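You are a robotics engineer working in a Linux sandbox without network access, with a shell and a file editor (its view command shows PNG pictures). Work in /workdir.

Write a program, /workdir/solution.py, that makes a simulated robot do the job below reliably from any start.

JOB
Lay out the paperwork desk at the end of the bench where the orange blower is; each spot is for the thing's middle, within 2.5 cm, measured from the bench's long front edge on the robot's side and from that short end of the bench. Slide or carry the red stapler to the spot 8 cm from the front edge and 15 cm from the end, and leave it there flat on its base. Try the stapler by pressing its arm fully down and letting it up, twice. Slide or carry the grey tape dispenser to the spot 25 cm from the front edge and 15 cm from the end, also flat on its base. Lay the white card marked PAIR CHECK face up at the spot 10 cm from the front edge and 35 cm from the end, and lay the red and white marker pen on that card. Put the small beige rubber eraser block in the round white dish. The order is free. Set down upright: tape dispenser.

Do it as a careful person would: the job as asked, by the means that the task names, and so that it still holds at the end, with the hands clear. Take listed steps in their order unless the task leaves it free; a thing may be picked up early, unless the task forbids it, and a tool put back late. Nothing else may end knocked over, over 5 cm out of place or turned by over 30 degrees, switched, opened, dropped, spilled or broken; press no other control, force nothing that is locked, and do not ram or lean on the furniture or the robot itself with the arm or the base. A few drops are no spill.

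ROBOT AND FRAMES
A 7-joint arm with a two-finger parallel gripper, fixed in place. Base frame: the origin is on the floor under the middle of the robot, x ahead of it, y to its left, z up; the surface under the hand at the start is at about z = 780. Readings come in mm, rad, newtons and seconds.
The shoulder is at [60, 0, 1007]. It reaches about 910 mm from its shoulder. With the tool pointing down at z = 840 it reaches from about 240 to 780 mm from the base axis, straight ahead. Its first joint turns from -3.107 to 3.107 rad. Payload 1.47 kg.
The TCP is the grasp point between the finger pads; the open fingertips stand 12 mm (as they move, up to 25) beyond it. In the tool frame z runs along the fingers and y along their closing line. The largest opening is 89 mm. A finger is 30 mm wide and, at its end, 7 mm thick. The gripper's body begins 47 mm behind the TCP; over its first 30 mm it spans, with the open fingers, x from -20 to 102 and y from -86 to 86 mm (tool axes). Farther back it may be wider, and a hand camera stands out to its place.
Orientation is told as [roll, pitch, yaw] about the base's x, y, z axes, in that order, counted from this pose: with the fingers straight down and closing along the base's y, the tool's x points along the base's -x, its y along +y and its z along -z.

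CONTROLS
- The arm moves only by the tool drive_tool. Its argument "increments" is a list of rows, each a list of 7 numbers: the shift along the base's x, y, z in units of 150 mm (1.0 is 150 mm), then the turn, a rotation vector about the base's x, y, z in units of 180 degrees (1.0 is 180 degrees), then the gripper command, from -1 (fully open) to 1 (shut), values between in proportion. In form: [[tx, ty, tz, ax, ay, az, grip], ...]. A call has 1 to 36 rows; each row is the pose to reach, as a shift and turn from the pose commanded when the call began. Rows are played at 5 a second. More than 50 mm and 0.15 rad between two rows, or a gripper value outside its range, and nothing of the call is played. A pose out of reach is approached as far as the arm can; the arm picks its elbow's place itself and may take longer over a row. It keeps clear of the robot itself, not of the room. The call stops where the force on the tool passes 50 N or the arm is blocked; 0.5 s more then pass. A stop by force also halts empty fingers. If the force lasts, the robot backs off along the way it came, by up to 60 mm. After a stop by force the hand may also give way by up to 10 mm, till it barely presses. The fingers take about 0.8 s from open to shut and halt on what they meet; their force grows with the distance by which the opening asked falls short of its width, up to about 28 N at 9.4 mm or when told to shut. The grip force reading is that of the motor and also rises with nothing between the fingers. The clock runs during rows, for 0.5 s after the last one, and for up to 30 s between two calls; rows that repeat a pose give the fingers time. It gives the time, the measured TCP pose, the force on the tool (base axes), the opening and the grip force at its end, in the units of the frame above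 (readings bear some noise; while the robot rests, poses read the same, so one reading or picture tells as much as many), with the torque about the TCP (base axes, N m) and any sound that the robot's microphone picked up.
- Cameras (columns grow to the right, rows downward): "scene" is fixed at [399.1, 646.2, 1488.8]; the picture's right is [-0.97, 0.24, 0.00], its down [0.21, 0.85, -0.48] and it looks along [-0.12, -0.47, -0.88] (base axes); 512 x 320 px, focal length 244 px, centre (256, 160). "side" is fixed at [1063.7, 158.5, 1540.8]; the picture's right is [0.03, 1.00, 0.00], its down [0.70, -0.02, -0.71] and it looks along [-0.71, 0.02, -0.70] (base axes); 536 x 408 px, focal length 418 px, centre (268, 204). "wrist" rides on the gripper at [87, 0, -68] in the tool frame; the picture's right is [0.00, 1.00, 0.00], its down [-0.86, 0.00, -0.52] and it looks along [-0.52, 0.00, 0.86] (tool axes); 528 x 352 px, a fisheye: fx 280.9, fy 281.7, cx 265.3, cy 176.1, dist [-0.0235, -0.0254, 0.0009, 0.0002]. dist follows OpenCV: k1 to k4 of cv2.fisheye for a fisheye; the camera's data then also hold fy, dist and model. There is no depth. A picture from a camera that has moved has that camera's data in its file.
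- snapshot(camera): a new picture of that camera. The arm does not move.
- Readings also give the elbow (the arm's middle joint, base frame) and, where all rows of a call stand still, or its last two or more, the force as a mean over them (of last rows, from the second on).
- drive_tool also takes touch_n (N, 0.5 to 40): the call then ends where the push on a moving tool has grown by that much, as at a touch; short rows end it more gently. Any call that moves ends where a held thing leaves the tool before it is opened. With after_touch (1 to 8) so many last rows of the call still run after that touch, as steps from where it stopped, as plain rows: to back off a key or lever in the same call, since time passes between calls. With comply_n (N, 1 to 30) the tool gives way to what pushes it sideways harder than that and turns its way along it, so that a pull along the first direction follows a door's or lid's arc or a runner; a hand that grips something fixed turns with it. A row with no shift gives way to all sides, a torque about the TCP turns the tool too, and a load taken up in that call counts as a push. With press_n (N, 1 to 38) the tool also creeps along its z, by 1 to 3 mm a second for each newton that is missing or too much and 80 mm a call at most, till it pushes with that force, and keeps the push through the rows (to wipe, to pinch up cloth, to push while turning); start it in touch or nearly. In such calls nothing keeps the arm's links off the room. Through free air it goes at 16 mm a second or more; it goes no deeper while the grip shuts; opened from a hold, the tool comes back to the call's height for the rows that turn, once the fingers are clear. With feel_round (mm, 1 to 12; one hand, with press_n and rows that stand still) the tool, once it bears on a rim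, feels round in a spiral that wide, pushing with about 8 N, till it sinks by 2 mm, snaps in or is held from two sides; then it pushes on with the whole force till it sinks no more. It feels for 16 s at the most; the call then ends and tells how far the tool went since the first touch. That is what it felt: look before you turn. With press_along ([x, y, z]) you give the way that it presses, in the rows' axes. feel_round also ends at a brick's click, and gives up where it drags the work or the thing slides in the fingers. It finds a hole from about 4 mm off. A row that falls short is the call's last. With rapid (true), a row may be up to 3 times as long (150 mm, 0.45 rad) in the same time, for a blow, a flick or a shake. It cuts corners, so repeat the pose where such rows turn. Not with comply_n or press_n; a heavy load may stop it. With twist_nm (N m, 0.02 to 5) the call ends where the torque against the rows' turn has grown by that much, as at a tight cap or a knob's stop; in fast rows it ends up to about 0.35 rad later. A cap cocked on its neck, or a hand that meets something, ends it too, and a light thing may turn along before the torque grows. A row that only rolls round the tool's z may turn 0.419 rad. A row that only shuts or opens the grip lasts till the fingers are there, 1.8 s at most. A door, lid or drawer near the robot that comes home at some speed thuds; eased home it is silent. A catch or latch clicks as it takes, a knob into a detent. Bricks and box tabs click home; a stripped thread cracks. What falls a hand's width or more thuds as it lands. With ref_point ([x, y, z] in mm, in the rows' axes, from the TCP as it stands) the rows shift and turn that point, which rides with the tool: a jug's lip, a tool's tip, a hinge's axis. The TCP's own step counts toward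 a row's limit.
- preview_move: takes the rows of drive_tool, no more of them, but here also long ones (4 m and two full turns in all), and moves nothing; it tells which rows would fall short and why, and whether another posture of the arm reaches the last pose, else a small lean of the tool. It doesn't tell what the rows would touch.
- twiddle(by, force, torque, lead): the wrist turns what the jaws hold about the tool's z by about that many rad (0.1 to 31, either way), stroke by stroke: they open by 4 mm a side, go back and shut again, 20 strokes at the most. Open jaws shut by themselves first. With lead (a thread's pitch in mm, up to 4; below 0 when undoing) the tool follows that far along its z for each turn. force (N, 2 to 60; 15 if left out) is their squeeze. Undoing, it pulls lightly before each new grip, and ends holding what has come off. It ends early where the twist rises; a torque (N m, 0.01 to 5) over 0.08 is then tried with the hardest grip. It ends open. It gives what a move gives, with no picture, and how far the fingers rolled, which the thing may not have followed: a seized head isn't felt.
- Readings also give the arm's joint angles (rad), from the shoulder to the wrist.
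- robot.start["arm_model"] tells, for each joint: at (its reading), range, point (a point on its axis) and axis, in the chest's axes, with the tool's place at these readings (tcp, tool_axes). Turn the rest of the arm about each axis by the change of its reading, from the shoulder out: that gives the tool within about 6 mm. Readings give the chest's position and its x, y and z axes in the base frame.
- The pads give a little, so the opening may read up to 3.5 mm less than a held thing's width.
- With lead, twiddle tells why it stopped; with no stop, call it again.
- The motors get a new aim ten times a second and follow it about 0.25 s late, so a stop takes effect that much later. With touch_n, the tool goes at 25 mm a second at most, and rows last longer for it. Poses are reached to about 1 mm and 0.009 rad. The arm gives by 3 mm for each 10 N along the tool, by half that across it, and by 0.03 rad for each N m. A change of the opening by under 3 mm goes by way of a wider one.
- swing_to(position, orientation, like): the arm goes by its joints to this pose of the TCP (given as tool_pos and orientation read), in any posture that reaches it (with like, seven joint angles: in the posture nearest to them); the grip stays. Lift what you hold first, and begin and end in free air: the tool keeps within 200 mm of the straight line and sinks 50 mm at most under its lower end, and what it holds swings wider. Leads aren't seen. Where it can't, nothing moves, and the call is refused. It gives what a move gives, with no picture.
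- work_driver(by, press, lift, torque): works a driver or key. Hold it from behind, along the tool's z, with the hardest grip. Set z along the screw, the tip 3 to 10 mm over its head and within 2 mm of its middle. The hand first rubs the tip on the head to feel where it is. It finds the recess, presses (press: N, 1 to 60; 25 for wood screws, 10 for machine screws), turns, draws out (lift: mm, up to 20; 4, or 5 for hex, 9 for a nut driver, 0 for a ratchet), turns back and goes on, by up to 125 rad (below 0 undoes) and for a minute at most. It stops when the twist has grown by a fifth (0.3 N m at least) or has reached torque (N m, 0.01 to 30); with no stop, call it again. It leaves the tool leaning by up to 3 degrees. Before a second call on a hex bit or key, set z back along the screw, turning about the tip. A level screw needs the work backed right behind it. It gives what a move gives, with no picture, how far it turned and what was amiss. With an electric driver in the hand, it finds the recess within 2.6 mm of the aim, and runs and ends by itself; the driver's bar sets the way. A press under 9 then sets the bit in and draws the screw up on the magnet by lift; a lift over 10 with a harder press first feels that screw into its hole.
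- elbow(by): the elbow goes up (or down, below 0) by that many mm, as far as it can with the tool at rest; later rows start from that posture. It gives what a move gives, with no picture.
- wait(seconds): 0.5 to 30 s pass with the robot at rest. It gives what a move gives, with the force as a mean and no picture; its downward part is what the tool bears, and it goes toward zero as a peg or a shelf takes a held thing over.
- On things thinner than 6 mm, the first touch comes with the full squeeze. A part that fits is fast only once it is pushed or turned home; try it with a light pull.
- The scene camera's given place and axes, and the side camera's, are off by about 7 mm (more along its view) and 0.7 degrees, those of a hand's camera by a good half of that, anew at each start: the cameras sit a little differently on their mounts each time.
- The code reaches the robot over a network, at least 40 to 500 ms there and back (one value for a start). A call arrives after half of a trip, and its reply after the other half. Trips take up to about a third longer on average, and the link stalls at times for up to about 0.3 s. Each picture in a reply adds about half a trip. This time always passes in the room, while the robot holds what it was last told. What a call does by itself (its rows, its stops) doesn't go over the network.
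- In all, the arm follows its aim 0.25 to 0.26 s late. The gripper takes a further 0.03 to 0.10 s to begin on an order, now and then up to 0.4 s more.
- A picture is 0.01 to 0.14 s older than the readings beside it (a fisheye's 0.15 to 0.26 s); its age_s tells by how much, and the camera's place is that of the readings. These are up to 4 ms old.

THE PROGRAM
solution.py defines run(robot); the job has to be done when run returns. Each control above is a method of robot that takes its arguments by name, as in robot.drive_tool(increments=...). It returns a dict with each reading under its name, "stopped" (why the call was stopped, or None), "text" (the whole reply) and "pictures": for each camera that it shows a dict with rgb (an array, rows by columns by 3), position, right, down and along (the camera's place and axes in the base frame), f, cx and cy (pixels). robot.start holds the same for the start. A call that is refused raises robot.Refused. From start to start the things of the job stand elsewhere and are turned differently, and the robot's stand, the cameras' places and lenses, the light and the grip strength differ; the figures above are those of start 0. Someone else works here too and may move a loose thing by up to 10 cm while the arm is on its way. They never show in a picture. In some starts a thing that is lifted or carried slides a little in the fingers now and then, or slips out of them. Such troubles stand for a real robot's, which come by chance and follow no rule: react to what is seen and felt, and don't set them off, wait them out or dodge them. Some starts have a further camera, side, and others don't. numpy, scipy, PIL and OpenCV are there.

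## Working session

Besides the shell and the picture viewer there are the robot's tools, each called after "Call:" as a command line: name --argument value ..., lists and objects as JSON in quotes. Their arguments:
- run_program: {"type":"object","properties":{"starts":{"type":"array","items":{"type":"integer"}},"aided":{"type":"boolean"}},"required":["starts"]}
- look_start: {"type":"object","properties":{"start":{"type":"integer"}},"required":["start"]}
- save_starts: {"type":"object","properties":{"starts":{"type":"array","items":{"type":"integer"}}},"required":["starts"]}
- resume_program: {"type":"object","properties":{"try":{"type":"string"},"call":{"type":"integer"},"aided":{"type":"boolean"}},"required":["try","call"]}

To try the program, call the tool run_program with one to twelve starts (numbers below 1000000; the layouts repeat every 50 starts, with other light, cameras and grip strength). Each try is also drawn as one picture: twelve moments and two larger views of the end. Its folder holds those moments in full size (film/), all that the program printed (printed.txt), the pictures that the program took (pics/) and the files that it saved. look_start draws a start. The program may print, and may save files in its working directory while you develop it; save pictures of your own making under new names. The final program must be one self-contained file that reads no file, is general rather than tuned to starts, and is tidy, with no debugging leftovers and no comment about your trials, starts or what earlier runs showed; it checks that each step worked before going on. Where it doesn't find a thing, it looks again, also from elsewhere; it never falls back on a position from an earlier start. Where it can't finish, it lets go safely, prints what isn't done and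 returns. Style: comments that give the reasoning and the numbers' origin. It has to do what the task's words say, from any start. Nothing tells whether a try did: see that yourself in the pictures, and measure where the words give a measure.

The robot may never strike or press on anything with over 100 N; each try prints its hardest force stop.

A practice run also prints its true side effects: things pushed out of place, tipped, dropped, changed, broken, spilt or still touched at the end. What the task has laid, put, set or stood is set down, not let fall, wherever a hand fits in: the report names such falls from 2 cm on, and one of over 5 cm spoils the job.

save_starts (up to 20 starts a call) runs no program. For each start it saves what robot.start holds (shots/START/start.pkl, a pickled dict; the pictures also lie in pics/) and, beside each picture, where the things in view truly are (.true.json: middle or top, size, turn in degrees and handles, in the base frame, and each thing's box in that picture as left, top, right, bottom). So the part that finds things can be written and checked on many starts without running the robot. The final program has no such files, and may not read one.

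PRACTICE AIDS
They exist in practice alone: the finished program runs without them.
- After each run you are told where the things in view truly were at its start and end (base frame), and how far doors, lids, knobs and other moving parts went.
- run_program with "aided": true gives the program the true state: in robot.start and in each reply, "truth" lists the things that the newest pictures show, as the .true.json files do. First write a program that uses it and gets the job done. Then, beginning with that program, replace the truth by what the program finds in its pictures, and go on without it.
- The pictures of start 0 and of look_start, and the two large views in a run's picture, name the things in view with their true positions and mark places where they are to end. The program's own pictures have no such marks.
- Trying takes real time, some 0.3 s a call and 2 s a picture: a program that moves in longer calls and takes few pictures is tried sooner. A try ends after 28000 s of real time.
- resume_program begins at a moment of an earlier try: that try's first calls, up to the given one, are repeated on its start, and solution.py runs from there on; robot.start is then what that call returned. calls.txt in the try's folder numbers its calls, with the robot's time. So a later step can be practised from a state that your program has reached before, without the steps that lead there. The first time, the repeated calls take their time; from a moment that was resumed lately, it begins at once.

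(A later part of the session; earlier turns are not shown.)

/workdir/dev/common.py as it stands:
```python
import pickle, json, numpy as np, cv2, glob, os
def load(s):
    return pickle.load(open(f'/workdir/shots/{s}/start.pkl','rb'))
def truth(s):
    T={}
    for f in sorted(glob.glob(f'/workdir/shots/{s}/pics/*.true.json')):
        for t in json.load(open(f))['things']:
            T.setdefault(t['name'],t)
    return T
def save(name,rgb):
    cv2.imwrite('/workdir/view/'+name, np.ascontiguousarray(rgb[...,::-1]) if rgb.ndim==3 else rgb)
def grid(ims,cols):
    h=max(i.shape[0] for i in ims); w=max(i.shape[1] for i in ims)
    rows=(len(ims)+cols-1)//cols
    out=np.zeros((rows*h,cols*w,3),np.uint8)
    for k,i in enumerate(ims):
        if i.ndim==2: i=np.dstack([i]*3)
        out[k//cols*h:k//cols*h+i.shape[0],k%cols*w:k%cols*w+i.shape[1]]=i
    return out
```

```bash
cd /workdir; cat runs/044_start45/dbg.txt | head -80; wc -l dev/v*.py; cat dev/replay.py
```

```text
      #1 t1 drive r3 uvNone h308.5 rpy[0, 0, 0] w88.7 F[-0.13, -0.14, -0.12] j3 0.1   
      #2 t5 swing r0 uvNone h297.3 rpy[0, 30, -115] w88.7 F[0.8, 1.1, -0.3] j3 0.6   
      #3 t6 drive r3 uvNone h297.4 rpy[0, 30, -115] w88.7 F[-0.01, 0.02, 0.22] j3 0.6   
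      #5 t9 drive r10 uvNone h294.4 rpy[0, 30, -150] w88.7 F[0.29, -0.29, 0.16] j3 0.4   
      #7 t12 drive r10 uvNone h299.1 rpy[0, 30, 175] w88.7 F[0.54, -0.23, 0.06] j3 0.1   
      #9 t14 drive r8 uv[676, 233] h268.2 rpy[0, 30, -170] w88.7 F[0.45, 0.16, -0.08] j3 0.3   
      #11 t18 drive r14 uv[412, 293] h283.2 rpy[0, 15, 135] w88.7 F[-0.46, 0.47, 0.02] j3 0.8   
      #13 t23 drive r21 uv[171, 319] h317.8 rpy[0, 30, -135] w88.7 F[-0.12, 0.34, 0.38] j3 0.9   
      #15 t28 drive r21 uv[194, 119] h265.6 rpy[0, 10, -45] w88.7 F[-0.14, -0.5, -0.24] j3 0.4   
    fit[6] eraser [26, 228] yaw80 s0.93 err [-1.1  0.1] 0 z8
    fit[6] dish [149, 250] yaw0 s0.90 err [-0.6  0.2] 0 z23
    fit[6] stapler [595, 40] yaw-45 s0.99 err [-0.6  0.2] 0 z16
    fit[6] tape dispenser [625, 169] yaw-45 s0.62 err [-0.2  0.2] 0 z36
    fit[6] card [485, 162] yaw135 s1.00 err [-1.4  0.8] -0 z1
    fit[6] marker pen [305, 198] yaw147 s0.88 err [-0.3 -1.3] -1 z9
      #17 t40 drive r19 uv[160, 211] h199.4 rpy[0, 30, -118] w88.7 F[0.58, 0.38, 0.17] j3 0.8   
    fit[7] dish [149, 250] yaw0 s1.00 err [-0.4  0.1] 0 z23
about to put the eraser in the dish
   choose_shove ('eraser', 0)
      #19 t45 drive r15 uv[26, 228] h161.6 rpy[1, 0, -99] w88.7 F[-0.15, 0.23, 0.04] j3 1.1   
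    fit[8] eraser [28, 226] yaw80 s0.75 err [-1.3 -3. ] -0 z8
      #21 t47 drive r3 uv[26, 227] h161.6 rpy[0, 0, -99] w56.3 F[0.11, 0.01, -0.1] j3 1.1   
      #22 t48 drive r4 uv[28, 227] h159.5 rpy[0, 0, -100] w56.3 F[0.13, -0.16, 0.02] j3 1.1   
      #23 t54 drive r23 uv[28, 227] h55.1 rpy[0, 0, -101] w56.3 F[0.15, -0.03, -0.29] j3 1.0 {'touch_n': 2.5}  
      #24 t55 drive r3 uv[29, 226] h55.2 rpy[0, 0, -100] w56.3 F[0.06, -0.24, -0.08] j3 1.0 {'touch_n': 2.5}  
    fit[9] eraser [27, 230] yaw80 s0.70 err [0.8 0.9] 0 z8
   approach ('eraser', 'x=0 tips=3 width=40 opening=56 cost=0 turn=-180 tilt=0 y=0 firm=1', 'clear', 15.4)
      #26 t58 drive r12 uv[29, 225] h26.8 rpy[0, 0, -100] w56.3 F[0.26, 0.37, 0.31] j3 0.9 {'touch_n': 2.5}  
      #27 t60 drive r3 uv[29, 225] h26.9 rpy[0, 0, -100] w40.2 F[-0.1, 0.02, 0.01] j3 0.9   
      #28 t61 drive r3 uv[29, 226] h38.1 rpy[0, 0, -100] w40.2 F[0.01, -0.24, -0.12] j3 0.9   
      #29 t64 drive r9 uv[67, 193] h39.1 rpy[0, 0, -100] w40.2 F[-0.35, 0.21, -0.28] j3 1.0 {'touch_n': 4.0}  
      #30 t69 drive r12 uv[106, 204] h81.6 rpy[0, 0, -105] w40.2 F[-0.12, -0.3, -0.29] j3 1.2 {'touch_n': 4.0}  
      #31 t72 drive r10 uv[149, 252] h81.0 rpy[0, 0, -105] w40.2 F[0.03, 0.19, 0.09] j3 1.1 {'touch_n': 4.0}  
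      #32 t74 drive r3 uv[150, 251] h80.0 rpy[0, 0, -105] w40.2 F[-0.14, 0.0, -0.12] j3 1.1 {'touch_n': 4.0}  
    fit[10] dish [151, 247] yaw0 s0.67 err [-1.7 -3.3] 0 z23
      #34 t81 drive r32 uv[148, 249] h36.4 rpy[0, 0, -105] w40.2 F[0.18, 0.04, -0.06] j3 1.0 {'touch_n': 2}  
      #35 t82 drive r3 uv[148, 249] h36.4 rpy[0, 0, -105] w45.5 F[0.01, -0.14, -0.16] j3 1.0   
      #36 t84 drive r7 uv[147, 249] h157.7 rpy[0, 0, -105] w45.5 F[-0.16, -0.76, 0.37] j3 1.2   
      #37 t86 drive r3 uv[147, 249] h157.7 rpy[0, 0, -105] w89.0 F[0.14, -0.09, -0.22] j3 1.2   
    fit[11] eraser [146, 248] yaw76 s0.96 err [-1.3 -3.4] 1 z16
about to stand the tape dispenser on its spot
   arrange ([148, 230], -45, 'dish', [149, 295], 'home', [149, 250], 'gap', -9)
      #39 t90 drive r7 uv[163, 240] h161.1 rpy[0, 8, -90] w89.0 F[-0.52, -0.08, -0.34] j3 1.7   
    fit[12] dish [147, 250] yaw0 s1.00 err [-0.3 -0.5] 0 z23
      #41 t92 drive r3 uv[163, 240] h161.2 rpy[0, 8, -90] w30.1 F[-0.03, -0.11, -0.19] j3 1.7   
      #42 t94 drive r4 uv[159, 237] h160.0 rpy[0, 8, -90] w30.1 F[-0.19, 0.09, 0.11] j3 1.7   
      #43 t98 drive r18 uv[150, 245] h85.4 rpy[0, 8, -90] w30.1 F[0.2, 0.35, -0.01] j3 1.2 {'touch_n': 2.5}  
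    fit[13] dish [148, 249] yaw0 s1.00 err [-0.2 -1.2] 0 z23
   approach ('dish', 'x=0 tips=29 width=52 opening=30 cost=1 turn=-90 tilt=8 y=0 firm=1', 'clear', 41.8)
      #45 t101 drive r13 uv[148, 250] h54.4 rpy[0, 8, -90] w30.1 F[0.28, -0.08, -0.04] j3 1.1 {'touch_n': 2.5}  
      #46 t103 drive r3 uv[149, 248] h53.2 rpy[0, 8, -90] w30.1 F[-0.38, -0.31, 0.19] j3 1.1 {'touch_n': 2.5}  
      #47 t104 drive r3 uv[149, 248] h53.0 rpy[0, 8, -90] w50.8 F[-0.29, 0.03, -0.47] j3 1.1   
      #48 t109 drive r23 uv[141, 328] h54.0 rpy[0, 8, -90] w51.2 F[-0.13, -0.36, 0.32] j3 0.9 {'touch_n': 12}  
      #49 t110 drive r2 uv[141, 328] h54.0 rpy[0, 8, -90] w51.2 F[-0.8, -0.5, 0.4] j3 0.9 {'touch_n': 12}  
      #50 t111 drive r2 uv[141, 328] h54.0 rpy[0, 8, -90] w51.6 F[-1.1, 1.0, 0.9] j3 0.9 {'touch_n': 12}  
      #51 t112 drive r2 uv[141, 328] h54.0 rpy[0, 8, -90] w51.3 F[-1.4, -0.3, -0.8] j3 0.9 {'touch_n': 12}  
      #52 t114 drive r3 uv[141, 329] h54.1 rpy[0, 8, -90] w29.8 F[-0.03, -0.03, -0.12] j3 0.9   
      #53 t117 drive r9 uv[158, 313] h226.9 rpy[0, 8, -90] w29.8 F[0.03, 0.0, 0.09] j3 1.2   
      #54 t119 drive r11 uv[152, 290] h198.0 rpy[0, 30, -119] w29.8 F[-0.06, -0.32, 0.1] j3 1.2   
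      #55 t121 drive r3 uv[152, 290] h198.0 rpy[0, 30, -120] w88.7 F[-0.01, 0.1, 0.06] j3 1.2   
    fit[14] dish [141, 328] yaw0 s1.00 err [-0.6 -0.3] 0 z23
   drag_dish ('aim', np.float64(80.32), 'lag', array([0.9 , 1.87]), 'yaw', -90, 'away', np.float64(77.84), 'disp', np.float64(481.7), 'reserve', 3.0, 'home', array([246.59, 461.1 ]), 'dish', array([295.4 , 521.74]))
   choose_shove ('tape dispenser', 0)
      #57 t130 drive r36 uv[553, 188] h164.1 rpy[0, 5, 151] w88.7 F[-0.19, -0.24, -0.03] j3 1.2   
      #58 t132 drive r9 uv[626, 167] h158.6 rpy[0, 0, 135] w88.7 F[-0.44, -0.08, -0.19] j3 1.2   
    fit[15] tape dispenser [625, 169] yaw-45 s0.74 err [0.1 0.1] 0 z36
      #60 t135 drive r3 uv[626, 167] h158.6 rpy[0, 0, 135] w72.2 F[-0.05, -0.01, -0.08] j3 1.2   
      #61 t136 drive r4 uv[624, 170] h160.9 rpy[0, 0, 135] w72.2 F[-0.17, -0.06, 0.15] j3 1.2   
      #62 t140 drive r13 uv[625, 170] h109.2 rpy[0, 0, 135] w72.2 F[0.11, -0.05, -0.11] j3 1.2 {'touch_n': 2.5}  
    fit[16] tape dispenser [626, 170] yaw-45 s0.63 err [ 0.9 -0.2] 0 z36
   approach ('tape dispenser', 'x=0 tips=12 width=58 opening=72 cost=0 turn=-540 tilt=0 y=0 firm=1', 'clear', 28.2)
      #64 t146 drive r28 uv[625, 169] h33.5 rpy[0, 0, 135] w72.2 F[0.22, 0.03, -0.05] j3 1.0 {'touch_n': 2.5}  
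      #65 t148 drive r3 uv[626, 170] h34.0 rpy[0, 0, 135] w58.1 F[1.64, 0.3, 1.02] j3 1.0   
      #66 t150 drive r3 uv[625, 168] h45.0 rpy[0, 0, 135] w58.1 F[-0.59, 0.2, -5.66] j3 1.0   
      #67 t153 drive r9 uv[570, 164] h45.4 rpy[0, 0, 135] w58.1 F[-0.07, -0.04, -6.06] j3 1.1 {'touch_n': 4.0}  
      #68 t157 drive r14 uv[484, 162] h46.5 rpy[0, 0, 135] w58.1 F[-0.23, 0.13, -6.38] j3 1.4 {'touch_n': 4.0}  
      #69 t161 drive r10 uv[423, 142] h44.0 rpy[0, 0, 135] w58.1 F[0.03, 0.25, -6.11] j3 1.2 {'touch_n': 4.0}  
      #70 t165 drive r10 uv[352, 126] h44.6 rpy[0, 0, 135] w58.1 F[-0.09, 0.33, -6.22] j3 1.2 {'touch_n': 4.0}  
      #71 t169 drive r10 uv[279, 113] h47.6 rpy[0, 0, 135] w58.1 F[-0.31, 0.13, -6.0] j3 1.2 {'touch_n': 4.0}  
      #72 t174 drive r12 uv[198, 111] h46.2 rpy[0, 0, 135] w58.1 F[0.21, -0.11, -6.18] j3 1.3 {'touch_n': 4.0}  
   327 dev/v1.py
   300 dev/v1_c.py
   313 dev/v1_d.py
   313 dev/v1_e.py
   325 dev/v2.py
   311 dev/v2_c.py
   317 dev/v2_d.py
   317 dev/v2_e.py
   319 dev/v2_f.py
   289 dev/v2_old.py
    76 dev/v3.py
    72 dev/v3_b.py
    77 dev/v3_c.py
    76 dev/v3_d.py
    76 dev/v3_e.py
   326 dev/v4.py
   284 dev/v4_b.py
   293 dev/v4_c.py
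   299 dev/v4_d.py
   314 dev/v4_e.py
   316 dev/v4_f.py
   317 dev/v4_g.py
   255 dev/v4_old.py
   733 dev/v5.py
   592 dev/v5_b.py
   658 dev/v5_c.py
   684 dev/v5_d.py
   687 dev/v5_e.py
   699 dev/v5_f.py
   705 dev/v5_g.py
   483 dev/v5_old.py
 11153 total
import pickle,glob
from common import *
from v5 import *
NAMES={STAPLER:'stapler',DISPENSER:'tape dispenser',CARD:'check card',PEN:'marker pen',ERASER:'crepe eraser',DISH:'dipping dish'}
def runlog(name): return pickle.load(open(f'/workdir/runs/{name}/log.pkl','rb'))
def pic(R,i): o=R['log'][i]; return Picture(o['pic'],o['at']['gripper_width'],R['log'][-1]['mount'])
def desk(name,upto):
    R=runlog(name); L=R['log']
    class F: start=L[upto]['at']
    d=Desk(F); d.mount=L[-1]['mount']; d.bench=Bench(**R['bench']); d.clutter=Clutter(d.bench,[pic(R,i) for i in range(7)])
    for i in range(7,upto+2):
        if i<=upto: d.clutter.carve(pic(R,i))
        for k in KINDS:
            if k.name in L[i]['things']: d.things[k]=Thing(k,*L[i]['things'][k.name]); d.clutter.exempt(d.things[k])
    d.dish_home=R['home']; return d
```

```bash
cd /workdir/dev; cat v5.py
```

```text
from v4 import *
# ----------------------------------------------------------------------- job

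# The spots asked for, as distances from the bench's end and from its front edge.
SPOTS = {STAPLER: (150, 80), DISPENSER: (150, 250), CARD: (350, 100)}
SPOT_TOLERANCE = 25.0                 # as the job allows
DISH_TOLERANCE = 50.0                 # how far anything else may end out of place
DISH_RADIUS = DISH.size[0] / 2
DISH_FLOOR = 8.0                      # its height over the bench
WEIGHTS = {STAPLER: 2.1, DISPENSER: 6.1}      # N, as the wrist feels them; the rest is light
TOUCH = 2.5                           # N; the force readings scatter by under 1
BUMP = 4.0                            # N; more than grazing a loose thing takes


def around(xy, radii, step=15):
    return np.array([xy + radius * unit(angle) for radius in radii
                     for angle in (range(0, 360, step) if radius else [0])])


def finger_room(goal, dish_xy):
    """Gap between a dish at these places and a thing, with the fingers beside its middle
    as they let go: 30 mm wide, and standing out by 4 mm of opening and 14.3 of their own."""
    fingers = replace(goal, kind=replace(goal.kind, size=(30, goal.kind.size[1] + 2 * 18.3, 0)))
    return np.minimum(goal.gap(dish_xy) - 3, fingers.gap(dish_xy)) - DISH_RADIUS


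class Desk:
    def __init__(self, robot):
        self.robot = robot
        self.arm = Arm(robot)
        self.mount = np.zeros(6)
        self.bench = self.clutter = self.dish_home = None
        self.things = {}
        self.shunned = []             # poses that the hand didn't get to
        self.touches = []             # those of them where it met something
        self.aims = {}                # where the stapler and the dispenser were last to go
        self.reserve = 3.0            # the part of a tolerance that is kept for errors of measure
        self.presses = 0

    # -- looking

    def snapshot(self):
        return self.robot.snapshot(camera="wrist")["pictures"]["wrist"]

    @staticmethod
    def lookout(bearing, radius=480):
        """An easy pose for the arm, high over everything, with the camera looking down."""
        return Pose.of_camera(radius * unit(bearing), BENCH_Z + 400, bearing - 180, 30)

    def overviews(self):
        """Camera poses over the clutter's front, so that its faces are seen edge on, and
        over the desk. They are turned and leant differently, which the calibration needs."""
        views = ((700, 270, 370, -125, 30), (480, 290, 370, -180, 15),
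                 (170, 360, 420, -90, 30), (120, 120, 350, 0, 10))
        return [Pose.of_camera(self.bench.spot(u, v), self.bench.z + height,
                               heading(self.bench.along) + turn, tilt).untwisted().within_reach()
                for u, v, height, turn, tilt in views]

    def survey(self):
        """Finds the bench, the camera's true seat, the clutter and the things."""
        def pictures():
            return [Picture(shot, FULL_OPENING, self.mount) for shot in shots]

        self.arm.set_opening(FULL_OPENING)
        shots = []
        for bearing in (65, 30, -5, -40, 100):        # the last two only if need be
            if not shots:
                self.arm.swing(self.lookout(bearing))
            self.arm.follow([self.lookout(bearing)])
            shots.append(self.snapshot())
            self.bench = len(shots) >= 3 and rough_bench(pictures(), BENCH_Z)
            if self.bench:
                break
        else:
            raise Trouble("the bench's end with the blower isn't in sight")
        for pose in self.overviews():
            self.arm.follow([pose])
            shots.append(self.snapshot())
        z = calibrate(pictures(), self.mount)
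        views = pictures()
        self.bench = refine_bench(rough_bench(views, z) or self.bench, views)
        self.clutter = Clutter(self.bench, views)
        for kind in KINDS:
            self.note(self.seek(kind, views, Grid(3.0)))
        if DISH in self.things:       # seen as it will be later, so that the errors cancel
            self.travel(self.view_of(self.dish_home))
            self.look(DISH)
            self.dish_home = self.things[DISH].xy

    def seek(self, kind, pictures, grid):
        """The card may be partly under or behind the tall things, and the tape in the
        dispenser has nearly the eraser's colour."""
        tall = [self.things[other] for other in (STAPLER, DISPENSER) if other in self.things]
        if kind is CARD:
            pictures = [picture.without(tall) for picture in pictures]
        fit = find(kind, pictures, self.bench, grid, self.things.get(kind))
        if fit and kind is ERASER and any(thing.gap(fit.xy) < 10 for thing in tall):
            return None
        return fit

    def note(self, thing):
        """Keeps a new fit. A dish that has jumped was moved by someone else, and then
        belongs where they put it."""
        if thing is None:
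            return
        if thing.kind is DISH:
            if self.dish_home is None:
                self.dish_home = thing.xy
            elif DISH in self.things and thing.differs(self.things[DISH], 15):
                self.dish_home = self.dish_home + thing.xy - self.things[DISH].xy
        self.things[thing.kind] = thing
        self.clutter.exempt(thing)

    def look(self, wanted, held=None):
        """Takes a picture, seeks one thing in it and checks whether others in plain view
        have moved. True if the wanted one was found."""
        picture = Picture(self.snapshot(), self.arm.opening, self.mount)
        picture = picture.without([held] if held else [])
        self.clutter.carve(picture)
        z, found = self.bench.z, False
        for kind in KINDS:
            known = self.things.get(kind)
            if kind is wanted:
                middle, reach = picture.on_plane(picture.centre, z)[0], picture.origin[2] - z + 60
            elif known and picture.shows(known) and not (held and held.kind is kind):
                middle, reach = known.xy, 180
            else:
                continue
            fit = self.seek(kind, [picture], Grid(3.0, middle - reach, middle + reach))
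            if kind is wanted:
                found = fit is not None
                self.note(fit)
            elif fit and fit.score > max(kind.sure + 0.1, 0.6) and fit.differs(known, 10):
                self.note(fit)
        return found

    def view_of(self, xy, turn=0):
        """The pose from which the camera looks straight down on a place."""
        return Pose.of_camera(xy, self.bench.z + 300, heading(xy) - 180 + turn, 30)

    def locate(self, kind):
        """Looks for a thing from here, then from over its last place, then from all over."""
        self.arm.set_opening(FULL_OPENING)
        if self.look(kind):
            return self.things[kind]
        last = self.things.get(kind)
        for pose in [self.view_of(last.xy, turn) for turn in (45, -45) if last] + self.overviews():
            self.unwind()
            self.travel(pose)
            if self.look(kind):
                return self.things[kind]
        raise Trouble(f"the {kind.name} is nowhere to be seen")

    def gauge(self, kind):
        """Locates a thing from straight above. So seen, the dish's place repeats to 0.2 mm."""
        pose = self.view_of(self.thing(kind).xy)
        if not self.arm.near(pose, 40):
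            self.unwind()
            self.travel(pose)
        return self.locate(kind)

    def thing(self, kind):
        return self.things.get(kind) or self.locate(kind)

    # -- keeping clear

    def obstacles(self, *ignored):
        """Points on all that stands up from the bench, save the ignored kinds."""
        return np.vstack([self.clutter.points()] + [
            thing.body() for kind, thing in self.things.items() if kind not in (CARD, *ignored)])

    def room(self, *ignored):
        """A function that gives the distance in plan from places to the nearest obstacle."""
        tree = cKDTree(self.obstacles(*ignored)[:, :2])
        return lambda xy: tree.query(xy)[0]

    def headroom(self):
        """A function that gives how far a pose must go up for the hand to keep 25 mm from
        everything, and to be no lower than 160 mm, which is good for a look."""
        grid = Grid(5.0)
        heights = ndimage.maximum_filter(grid.heights(self.obstacles()), size=11) + 25

        def missing(pose):
            hand = ANY_HAND @ pose.axes.T + pose.xyz
            return max(0, self.bench.z + 160 - pose.xyz[2],
                       np.max(heights[grid.cells(hand[:, :2])] - hand[:, 2]))
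        return missing

    def hover(self, pose, missing=None):
        """The pose drawn back along the fingers till the hand is clear."""
        missing = missing or self.headroom()
        while missing(pose) > 0.5:
            pose = pose.backed_to(pose.xyz[2] + min(missing(pose), 15))
        return pose

    def rise(self):
        """A lost hold stops the first try, so there is a second."""
        for _ in range(2):
            hover = self.hover(self.arm.pose)
            if hover.xyz[2] < self.arm.pose.xyz[2] + 9 or self.arm.follow([hover], step=25):
                break

    def unwind(self):
        """A swing may sink by 50 mm, so it starts 100 mm over the blower, the tallest thing.
        A flipped wrist that can't get so high with the fingers down can with them leaning."""
        if not self.arm.wound():
            return
        self.rise()
        pose, high = self.arm.pose, self.bench.z + Clutter.BLOWER + 100
        bearing = heading(pose.xyz)
        if not self.arm.follow([pose.raised(max(0, high - pose.xyz[2])).within_reach()]):
            self.travel(self.lookout(bearing))
        if self.arm.pose.xyz[2] > high - 20:
            for turn, radius in product((0, -20, 20), (560, 620, 480)):
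                if self.arm.swing(self.lookout(bearing + turn, radius)):
                    break

    def travel(self, pose):
        """Takes the empty hand to a pose, over everything that is on the way."""
        self.rise()
        start, missing = self.arm.pose, self.headroom()
        path = start.towards(pose, int(max(distance(start.xyz, pose.xyz) / 25,
                                           abs(start.yaw - pose.yaw) / 9.5)) + 1)
        lifts = ndimage.maximum_filter1d([missing(p) for p in path], 3)
        path = [p.raised(lift).within_reach() for p, lift in zip(path, lifts)]
        if not self.arm.follow(path + [pose.raised(missing(pose)).within_reach()]):
            if self.arm.state["stopped"]:
                raise Trouble("something is in the arm's way")

    def hand_gap(self, pose, opening, obstacles):
        near = obstacles[distance(obstacles[:, :2], pose.xyz[:2]) < 200]
        if pose.tilt:                 # a leaning hand can meet an obstacle's side as well
            near = np.vstack([near - np.outer(near[:, 2] - self.bench.z, [0, 0, share])
                              for share in (0, 0.2, 0.4, 0.6)])
        return pose.clearance(near, hand_boxes(opening))

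    def choose_goal(self, thing, grip, goals, obstacles):
        """Of goals that are as good for the job, the one that suits a grip best, and its cost."""
        options = []
        for goal in goals:
            pose = grip.pose(goal).untwisted()
            goal = replace(goal, yaw=pose.yaw - grip.turn)
            options.append((pose.raised(60).strain() + abs(goal.yaw - thing.yaw) / 40, goal))
        return cheapest(options, lambda goal: crowding(
            self.hand_gap(grip.pose(goal), grip.width + 8, obstacles) + 4))

    def choose_grip(self, thing, grips, goals=None):
        """The grip that is easiest for the arm and keeps the hand clearest, both here and at
        the goal, and its gap here. Having to set the thing down and grip it anew counts as 15."""
        obstacles = self.obstacles(thing.kind, *[ERASER] * (thing.kind is DISH))
        at_goal = self.obstacles(thing.kind, *[DISH] * (thing.kind is ERASER))
        missing, options = self.headroom(), []
        for grip in grips:
            pose = grip.pose(thing).untwisted()
            cost = (grip.cost + pose.strain() + abs(pose.yaw - self.arm.pose.yaw) / 120
                    + 3 * max(0, 3 - pose.clearance(thing.body(), PALM_BOXES))
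                    + 25 * sum(distance(pose.xyz, bad.xyz) < 12 for bad in self.shunned))
            options.append((cost, replace(grip, turn=pose.yaw - thing.yaw)))

        def gap(grip):
            return self.hand_gap(grip.pose(thing), max(grip.opening, grip.width), obstacles)

        def further(grip):
            pose = grip.pose(thing)
            cost = crowding(gap(grip)) + max(0, self.hover(pose, missing).strain() - pose.strain())
            if goals:
                last = grip if grip.firm else grips[0]
                cost += self.choose_goal(thing, last, goals(), at_goal)[0] + 15 * (not grip.firm)
            return cost

        grip = cheapest(options, further)[1]
        return grip, gap(grip)

    def free_place(self, thing, grip, waiting):
        """The nearest place where a held thing can be let go and later gripped in the best
        way. If it has to wait there, that is off the desk's spots as well."""
        obstacles = self.obstacles(thing.kind)
        taken = [self.things[CARD]] if CARD in self.things else []
        if waiting:
            taken += [Thing(kind, self.spot(kind), heading(self.bench.along), self.bench.z)
                      for kind in SPOTS if kind is not thing.kind]
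        tree = cKDTree(np.vstack([obstacles] + [other.body() for other in taken])[:, :2])
        options = []
        for xy in around(thing.xy, range(30, 331, 15)):
            there = replace(thing, xy=xy, z=self.bench.z)
            plan = there.body()[::3, :2]
            cost = (distance(xy, thing.xy) / 20 + 3 * crowding(tree.query(plan)[0].min() - 8)
                    + 3 * max(0, 30 - self.bench.margins(plan).min()))
            options.append((cost, there))

        def awkward(there, grip, spare):
            pose = grip.pose(there).untwisted()
            return pose.strain() + crowding(self.hand_gap(pose, grip.opening, obstacles) - spare)

        return cheapest(options, lambda there: awkward(there, grip, 0) + min(
            awkward(there, best, 10) for best in variants(GRIPS[thing.kind][:1])))[1]

    # -- handling

    def approach(self, kind, grips, goals=None):
        """Brings the fingertips to 15 mm over a thing, and returns it with the grip to use.
        Someone may move it meanwhile, so it is seen afresh from above and from there."""
        thing, doubted = self.thing(kind), False
        for _ in range(6):
            self.unwind()
            grip, _ = self.choose_grip(thing, grips, goals)
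            self.travel(self.hover(grip.pose(thing)))
            thing = self.locate(kind)
            grip, gap = self.choose_grip(thing, grips, goals)
            pose = grip.pose(thing)
            hover, now = self.hover(pose), self.arm.pose
< truncated lines 312-429 >
...thing, grip), z=self.bench.z)
            if self.arm.laden() and not delivered:
                self.lower(grip, self.things[kind])
            if self.arm.laden():      # the dish has no room for more than 5 mm
                self.arm.set_opening(self.arm.opening + (5 if support is DISH else 8))
        self.back_off(kind)

    def choose_shove(self, thing):
        """How far a thing has to go along its length before it can be gripped; mostly 0.
        A shove is worth it where the hand has under 2 mm to spare or has touched something."""
        obstacles = self.obstacles(thing.kind)[:, :2]
        least = min(0, thing.gap(obstacles).min() - 2)
        options = [(0, 0)]
        for side in (-1, 1):
            cost = crowding(2) + crowding(self.choose_grip(thing, shoves(thing.kind, -side))[1])
            for way in side * np.arange(30, 211, 30):
                there = thing.ahead(way)
                if (there.gap(obstacles).min() < least
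                        or self.bench.margins(there.body()[:, :2]).min() < 10):
                    break
                options.append((cost + abs(way) / 20, way))

        def awkward(way):
            there = thing.ahead(way)
            return (crowding(self.choose_grip(there, GRIPS[thing.kind])[1])
                    + 15 * sum(there.gap(bad.xyz[:2]) < 10 for bad in self.touches))

        return cheapest(options, awkward)[1]

    def shove(self, kind, way):
        """Pushes a thing along its length, which can't tip it over. It may veer, so after
        100 mm at most it is looked at again."""
        planned, side, way = self.things[kind], np.sign(way), np.clip(way, -100, 100)
        thing, grip = self.approach(kind, shoves(kind, -side), lambda: [planned.ahead(way)])
        # If someone has moved it meanwhile, the plan is void.
        if not thing.differs(planned, 15) and self.feel(grip.pose(thing)):
            # Sliding takes less than its weight; more means that it has met something.
            self.arm.follow([grip.pose(thing.ahead(way + side * more)) for more in (10, 0)],
                            step=5, touch_n=WEIGHTS.get(kind, 0) + 4)
            self.things[kind] = replace(thing, xy=self.in_hand(thing, grip).xy)
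        self.back_off(kind)

    def drag_dish(self, xy, grips):
        """Takes the fingers from the dish's middle to this place. Returns the grip used and
        how far the dish has stayed behind them."""
        dish, grip = self.approach(DISH, grips, lambda: [replace(self.things[DISH], xy=xy)])
        # An eraser that leans inside may stop the fingers early; 8 mm under the rim will do.
        self.arm.go(grip.pose(dish), step=3, touch_n=TOUCH)
        short = self.arm.pose.xyz[2] - grip.pose(dish).xyz[2]
        if short < DISH.size[2] - 8 - grip.tips:
            self.arm.set_opening(grip.width)
            self.arm.ease(grip.pose(replace(dish, xy=xy)).raised(short),
                          np.append(unit(heading(xy - dish.xy)), 0), touch_n=12)
        reached = self.in_hand(dish, grip).xy
        self.arm.set_opening(grip.opening)
        # This shift is the robot's own, so it must not be taken for someone else's.
        for kind in [DISH] + [ERASER] * bool(self.eraser_in_dish()):
            self.things[kind] = replace(self.things[kind],
                                        xy=self.things[kind].xy + reached - dish.xy)
        return grip, reached - self.gauge(DISH).xy

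    def slide_card(self):
        """One stroke, which leaves the card face up. At 7 N the pads take it along; pressed
        harder, it judders. They creep over it by about a sixth of the way, so strokes are
        kept to 105 mm."""
        card, grip = self.approach(CARD, GRIPS[CARD])
        goal = replace(card, xy=self.spot(CARD) + (self.spot(CARD) - card.xy).clip(-80, 80) / 6)
        route = plan_route(self.bench, self.obstacles(), card, goal, grip, toll=3)[:8]
        pose = grip.pose(card)
        self.arm.follow([pose.raised(-4)], step=2, touch_n=3)
        level = self.arm.pose.xyz[2] - pose.xyz[2]
        if level < 6:
            self.arm.drive([[0.0] * 6] * 4, press_n=7)
            stroke = [grip.pose(replace(card, xy=xy)).raised(level) for xy, _, _ in route[1:]]
            self.arm.follow(stroke, step=5.5, press_n=7, touch_n=20)
            self.things[CARD] = replace(card, xy=self.in_hand(card, grip).xy)
        self.back_off(CARD)

    def press_stapler(self):
        """The arm's spring takes 7 N over its 12 mm of travel, so 11 N at that depth means
        that it has come down on the base."""
        stapler, grip = self.approach(STAPLER, PRESSES)
        top = grip.pose(stapler)
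        while self.presses < 2:
            free = self.arm.push()
            self.arm.follow([top.raised(3)], step=4)
            self.arm.follow([top.raised(-13)], step=2)
            for _ in range(9):
                if self.arm.push() - free > 11:
                    break
                self.arm.drive([[0, 0, -1.5 / 150, 0, 0, 0]] * 3)
            depth = top.xyz[2] - self.arm.pose.xyz[2]
            pressed = self.arm.push() - free > 11 and 9 < depth < 19
            self.arm.follow([top.raised(10)], step=4)
            if not pressed:
                break
            self.presses += 1
        self.back_off(STAPLER)

    def let_go(self):
        """After trouble: sets down whatever is held, and takes the hand clear."""
        if self.arm.laden():
            pose = self.arm.pose
            self.arm.follow([pose.raised(self.bench.z + 25 - pose.xyz[2])], step=2, touch_n=8)
            self.arm.set_opening(self.arm.opening + 8)
        if self.clutter:
            self.rise()

    # -- laying out

    def spot(self, kind):
        return self.bench.spot(*SPOTS[kind])

    def dish_places(self, places, *ignored):
        """Cost of having the dish at each place: close to others or to the bench's edge."""
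        gaps = self.room(DISH, ERASER, PEN, *ignored)(places) - DISH_RADIUS
        margin = min(50, self.bench.margins(self.dish_home).min())
        overhang = np.maximum(0, margin - self.bench.margins(places).min(axis=1))
        return crowding(gaps + 4) + 3 * overhang

    def arrange(self, kind):
        """The pose at a thing's spot and the dish's last place that leave most to spare, of
        the spot's 25 mm, of the dish's 50 mm and between the two."""
        thing, dish = self.thing(kind), self.thing(DISH)
        places = np.vstack([dish.xy, around(self.dish_home, (12, 22, 30, 36, 41, 45))])
        away = distance(places, self.dish_home)
        dish_cost = (self.dish_places(places, kind) + away / 10 + np.maximum(0, away - 38)
                     + 100 * (away > DISH_TOLERANCE - self.reserve)
                     + 5 * (distance(places, dish.xy) > 0))
        room = self.room(kind, DISH, ERASER, PEN)
        rim = kind.body[np.abs(kind.body[:, 1]) == kind.size[1] / 2]
        options = []
        near_spot = around(self.spot(kind), (0, 7, 13, 17, 20), 20)
        for xy, turn in product(near_spot, range(-80, 91, 10)):
            goal = replace(thing, xy=xy, yaw=heading(self.bench.along) + turn, z=self.bench.z)
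            costs = (dish_cost + np.clip(6 - finger_room(goal, places), 0, 8)
                     + 3 * np.maximum(0, 3 + DISH_RADIUS - goal.gap(places)))
            off = distance(xy, self.spot(kind))
            cost = (costs.min() + off / 4 + max(0, off - 14) + abs(turn) / 25
                    + crowding(room(goal.world(rim)[:, :2]).min() - 8))
            options.append((cost, goal, places[np.argmin(costs)]))
        return min(options, key=lambda option: option[0])[1:]

    def make_room(self, place):
        """Takes away what lies in this place and isn't yet where it belongs. True if
        there was something; the caller then plans anew."""
        for kind in (PEN, ERASER, STAPLER, DISPENSER, CARD):
            thing = self.thing(kind)
            if kind is place.kind or place.gap_to(thing) > 5:
                continue
            if kind is ERASER and self.eraser_in_dish() or kind in SPOTS and self.on_spot(kind):
                continue
            if kind is CARD:
                self.slide_card()
            else:
                self.move(kind)
            return True
        return False

    def set_out(self, kind):
        """One try at standing the stapler or the dispenser on its spot. Where the dish leaves
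        no room for the fingers, it is first drawn aside."""
        goal, dish_xy = self.arrange(kind)
        dish = self.things[DISH]
        if finger_room(goal, dish.xy) < 2:
            places = around(dish_xy, range(0, 41, 4))
            aside = places[np.argmin(self.dish_places(places, kind) + distance(places, dish_xy) / 4
                                     + 2 * np.maximum(0, 6 - finger_room(goal, places)))]
            if self.make_room(replace(dish, xy=aside)):
                return
            self.drag_dish(aside, GRIPS[DISH])
            if finger_room(goal, self.things[DISH].xy) < 0:
                return
        if not self.make_room(goal):
            self.aims[kind] = goal.xy
            self.move(kind, lambda: [goal, replace(goal, yaw=goal.yaw + 180)])

    def return_dish(self):
        """Draws the dish as near to its place as the dispenser lets it. If that place is right
        on the dispenser's spot, both tolerances together leave as little as 1 mm to spare.
        The dish then pushes the dispenser on, till each has its share of that."""
        dispenser = self.thing(DISPENSER)
        spare = (SPOT_TOLERANCE - distance(dispenser.xy, self.spot(DISPENSER))
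                 + DISH_TOLERANCE - DISH_RADIUS + dispenser.gap(self.dish_home))
        self.reserve = np.clip(spare / 4, 0.35, 3)
        farthest = DISH_TOLERANCE - 1.5 * self.reserve - 0.3
        places = around(self.dish_home, farthest * np.sqrt(np.linspace(0, 1, 16)), 5)
        gaps = np.min([self.thing(kind).gap(places) for kind in (STAPLER, DISPENSER)], axis=0)
        place = places[np.argmin(self.dish_places(places, STAPLER, DISPENSER)
                                 + distance(places, self.dish_home) / 2
                                 + 2 * np.maximum(0, 3 + DISH_RADIUS - gaps))]
        # Against the dispenser it lags by 2 or 3 mm, which the next drag makes up for.
        grip, lag = self.drag_dish(place, GRIPS[DISH])
        for _ in range(3):
            if self.dish_in_place() or np.linalg.norm(lag) > 6:
                break
            grip, lag = self.drag_dish(place + lag, [grip])

    def lay_card(self):
        card = self.thing(CARD)
        on_top = [kind for kind in (PEN, STAPLER, DISPENSER) if card.gap_to(self.thing(kind)) < -3]
        if on_top:
            self.move(on_top[0])
        elif not self.make_room(replace(card, xy=self.spot(CARD))):
            self.slide_card()

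    def lay_pen(self):
        def goals():
            card = self.things[CARD]
            top = card.z + CARD.size[2]
            return [Thing(PEN, card.xy, card.yaw + turn, top) for turn in (0, 180)]

        if not self.on_spot(CARD):
            raise Trouble("the pen has to wait for the card")
        self.move(PEN, goals, CARD)

    def put_eraser(self):
        def goals():
            """The fingers fill the dish's narrower bottom, so they stop 6 mm over its floor."""
            dish = self.things[DISH]
            return [Thing(ERASER, dish.xy, yaw, dish.z + DISH_FLOOR + 6) for yaw in ALL_ROUND]

        self.move(ERASER, goals, DISH)

    # -- checking

    def on_spot(self, kind):
        """Within 15 mm, or as near as the neighbours allow."""
        xy = self.thing(kind).xy
        allowed = distance(self.aims.get(kind, self.spot(kind)), self.spot(kind)) + 5
        return distance(xy, self.spot(kind)) < np.clip(allowed, 15, SPOT_TOLERANCE - self.reserve)

    def eraser_in_dish(self):
        """Within 15 mm of the middle it can't be lying across the 82 mm wide mouth."""
        dish = self.thing(DISH)
        return ERASER in self.things and distance(self.things[ERASER].xy, dish.xy) < 15

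    def dish_in_place(self):
        return distance(self.thing(DISH).xy, self.dish_home) < DISH_TOLERANCE - self.reserve

    def pen_on_card(self):
        """Its middle is at least its own thickness inside the card's edges."""
        return self.thing(CARD).gap(self.thing(PEN).xy) < -18

    def steps(self):
        """(what is to be done, whether it is, one try at it, tries allowed). The eraser goes
        first and the card late, as that clears the others' spots and the card's way. The
        dispenser goes before the stapler, as it can be gripped from above when they are close."""
        return [
            ("put the eraser in the dish", self.eraser_in_dish, self.put_eraser, 5),
            ("stand the tape dispenser on its spot", lambda: self.on_spot(DISPENSER),
             lambda: self.set_out(DISPENSER), 8),
            ("stand the stapler on its spot", lambda: self.on_spot(STAPLER),
             lambda: self.set_out(STAPLER), 8),
            ("press the stapler twice", lambda: self.presses >= 2, self.press_stapler, 3),
            ("draw the dish back to its place", self.dish_in_place, self.return_dish, 2),
            ("lay the card on its spot", lambda: self.on_spot(CARD), self.lay_card, 12),
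            ("lay the pen on the card", self.pen_on_card, self.lay_pen, 5),
        ]

    def inspect(self):
        """Looks at each thing once more from straight above. The outlines are those of
        upright things, so one that has tipped over isn't found."""
        for kind in (PEN, CARD, STAPLER, DISPENSER, DISH, ERASER):
            self.gauge(kind)

    def attempt(self, action):
        """Trouble with one step doesn't keep the others from being tried."""
        try:
            action()
        except (Trouble, self.robot.Refused) as trouble:
            print(trouble)
            self.let_go()
            return False
        return True

    def lay_out(self):
        """Works through the steps, checks the whole desk, and mends what has gone amiss.
        Returns what isn't done."""
        def work(name, done, one_try, tries):
            for _ in range(tries):
                if done():
                    break
                print("about to", name)
                one_try()
            if done():
                undone.remove(name)

        undone = [name for name, *_ in self.steps()]
        if not self.attempt(self.survey):
            return undone
        for _ in range(3):
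            undone = [name for name, *_ in self.steps()]
            for step in self.steps():
                self.attempt(lambda: work(*step))
            if self.attempt(self.inspect):
                undone = [name for name, done, *_ in self.steps() if not done()]
                if not undone:
                    break
        return undone


def run(robot):
    undone = Desk(robot).lay_out()
    print("not done: " + "; ".join(undone) if undone else "the desk is laid out")
```

```bash
cd /workdir/dev; sed -n 300,432p v5.py
```

```text
    def approach(self, kind, grips, goals=None):
        """Brings the fingertips to 15 mm over a thing, and returns it with the grip to use.
        Someone may move it meanwhile, so it is seen afresh from above and from there."""
        thing, doubted = self.thing(kind), False
        for _ in range(6):
            self.unwind()
            grip, _ = self.choose_grip(thing, grips, goals)
            self.travel(self.hover(grip.pose(thing)))
            thing = self.locate(kind)
            grip, gap = self.choose_grip(thing, grips, goals)
            pose = grip.pose(thing)
            hover, now = self.hover(pose), self.arm.pose
            if distance(hover.xyz, now.xyz) > 60 or abs(hover.yaw - now.yaw) > 45:
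                self.travel(hover)
                if self.locate(kind).differs(thing, 8):
                    thing = self.things[kind]
                    continue
                thing = self.things[kind]
                pose = grip.pose(thing)
            if gap < -4:              # more than the maps and shapes are drawn too large
                raise Trouble(f"there is no room for the hand at the {kind.name}")
            self.arm.set_opening(grip.opening)
            self.travel(self.hover(pose))
            above = pose.backed_to(pose.xyz[2] + kind.size[2] + 15 - grip.tips)
            if not self.feel(above, pose, step=5):
                thing = self.back_off(kind)
                continue
            seen = self.look(kind)
            if not self.things[kind].differs(thing, 7) and (seen or doubted):
                self.things[kind] = thing
                return thing, grip
            thing, doubted = self.things[kind], not seen
        raise Trouble(f"the hand doesn't get at the {kind.name}")

    def feel(self, pose, aim=None, step=3):
        """Goes gently to a pose. If it doesn't get there, the aim is shunned from then on."""
        if self.arm.go(pose, step, touch_n=TOUCH):
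            return True
        print("the hand was held up on its way down")
        if self.arm.state["stopped"]:
            self.touches.append(aim or pose)
        self.shunned.append(aim or pose)
        return False

    def back_off(self, kind):
        self.rise()
        return self.locate(kind)

    def pick(self, thing, grip):
        """Feels its way down round a thing and grips it. True if the width is right."""
        if not self.feel(grip.pose(thing)):
            return False
        self.arm.set_opening(0)
        if self.holds(grip):
            return True
        print(f"missed the {thing.kind.name}")
        self.arm.set_opening(grip.opening)
        return False

    def holds(self, grip):
        return abs(self.arm.opening - grip.width) < 6

    def in_hand(self, thing, grip):
        """Where the held thing is now."""
        pose = self.arm.pose
        thing = replace(thing, yaw=pose.yaw - grip.turn)
        shift = pose.xyz - grip.pose(thing).xyz
        return replace(thing, xy=thing.xy + shift[:2], z=thing.z + shift[2])

    def check_hold(self, thing, grip):
        """A thing that slides down changes the opening, or lands and so stops weighing.
        Held by one end, it may trail anyway."""
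        weight = WEIGHTS.get(thing.kind, 0) * grip.firm
        if not self.holds(grip) or weight and -self.arm.push() < 0.7 * weight:
            raise Slip(f"the {thing.kind.name} has slipped")

    def carry(self, thing, grip, goal):
        """Carries a thing 12 mm over the bench, or 7 mm over what it can't go round, so that
        a slip does no harm. The hold is checked every 60 mm. True if it got there."""
        route = plan_route(self.bench, self.obstacles(thing.kind), thing, goal, grip, toll=0.5)
        poses = [grip.pose(replace(thing, xy=xy, yaw=yaw, z=self.bench.z + max(12, lift + 7)))
                 for xy, yaw, lift in route]
        going = self.arm.follow(poses[:1], step=20)   # taking up its weight is no bump
        self.check_hold(thing, grip)
        for first in range(1, len(poses), 4):
            going = going and self.arm.follow(poses[first:first + 4], step=10, touch_n=BUMP)
            self.check_hold(thing, grip)
        return going and self.arm.go(poses[-1], step=10, touch_n=BUMP)

    def lower(self, grip, goal):
        """Lowers the held thing till its weight is taken, or 5 mm past the goal's level.
        True if it got within 9 mm of that level."""
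        pose = grip.pose(goal)
        self.arm.follow([pose.raised(-5)], step=1.5, touch_n=WEIGHTS.get(goal.kind, 0) + 2)
        return self.arm.pose.xyz[2] < pose.xyz[2] + 9

    def deliver(self, thing, grip, goals, support):
        """Sets the held thing down at one of goals(). The support that it is to lie on or in
        is looked at once more before that. True if it has come down there."""
        obstacles = self.obstacles(thing.kind, support)
        goal = self.choose_goal(thing, grip, goals(), obstacles)[1]
        if not self.carry(thing, grip, goal):
            return False
        if support:
            held, before = self.in_hand(thing, grip), self.things[support]
            self.look(support, held)
            if self.things[support].differs(before, 7):
                goal = self.choose_goal(held, grip, goals(), obstacles)[1]
                if not self.carry(held, grip, goal):
                    return False
            else:                     # the earlier view of it was the better one
                self.things[support] = before
        return self.lower(grip, goal)

    def move(self, kind, goals=None, support=None):
        """One try at taking a thing to one of goals(), or else just to a free place."""
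        way = self.choose_shove(self.thing(kind))
        if way:
            return self.shove(kind, way)
        thing, grip = self.approach(kind, GRIPS[kind], goals)
        if self.pick(thing, grip):
            delivered = False
            try:
                delivered = goals and grip.firm and self.deliver(thing, grip, goals, support)
                if not delivered:
                    held = self.in_hand(thing, grip)
                    self.carry(held, grip, self.free_place(held, grip, waiting=not goals))
            except Slip as slip:      # it is set down here, and gripped anew at the next try
                print(slip)
            self.things[kind] = replace(self.in_hand(thing, grip), z=self.bench.z)
            if self.arm.laden() and not delivered:
                self.lower(grip, self.things[kind])
            if self.arm.laden():      # the dish has no room for more than 5 mm
```

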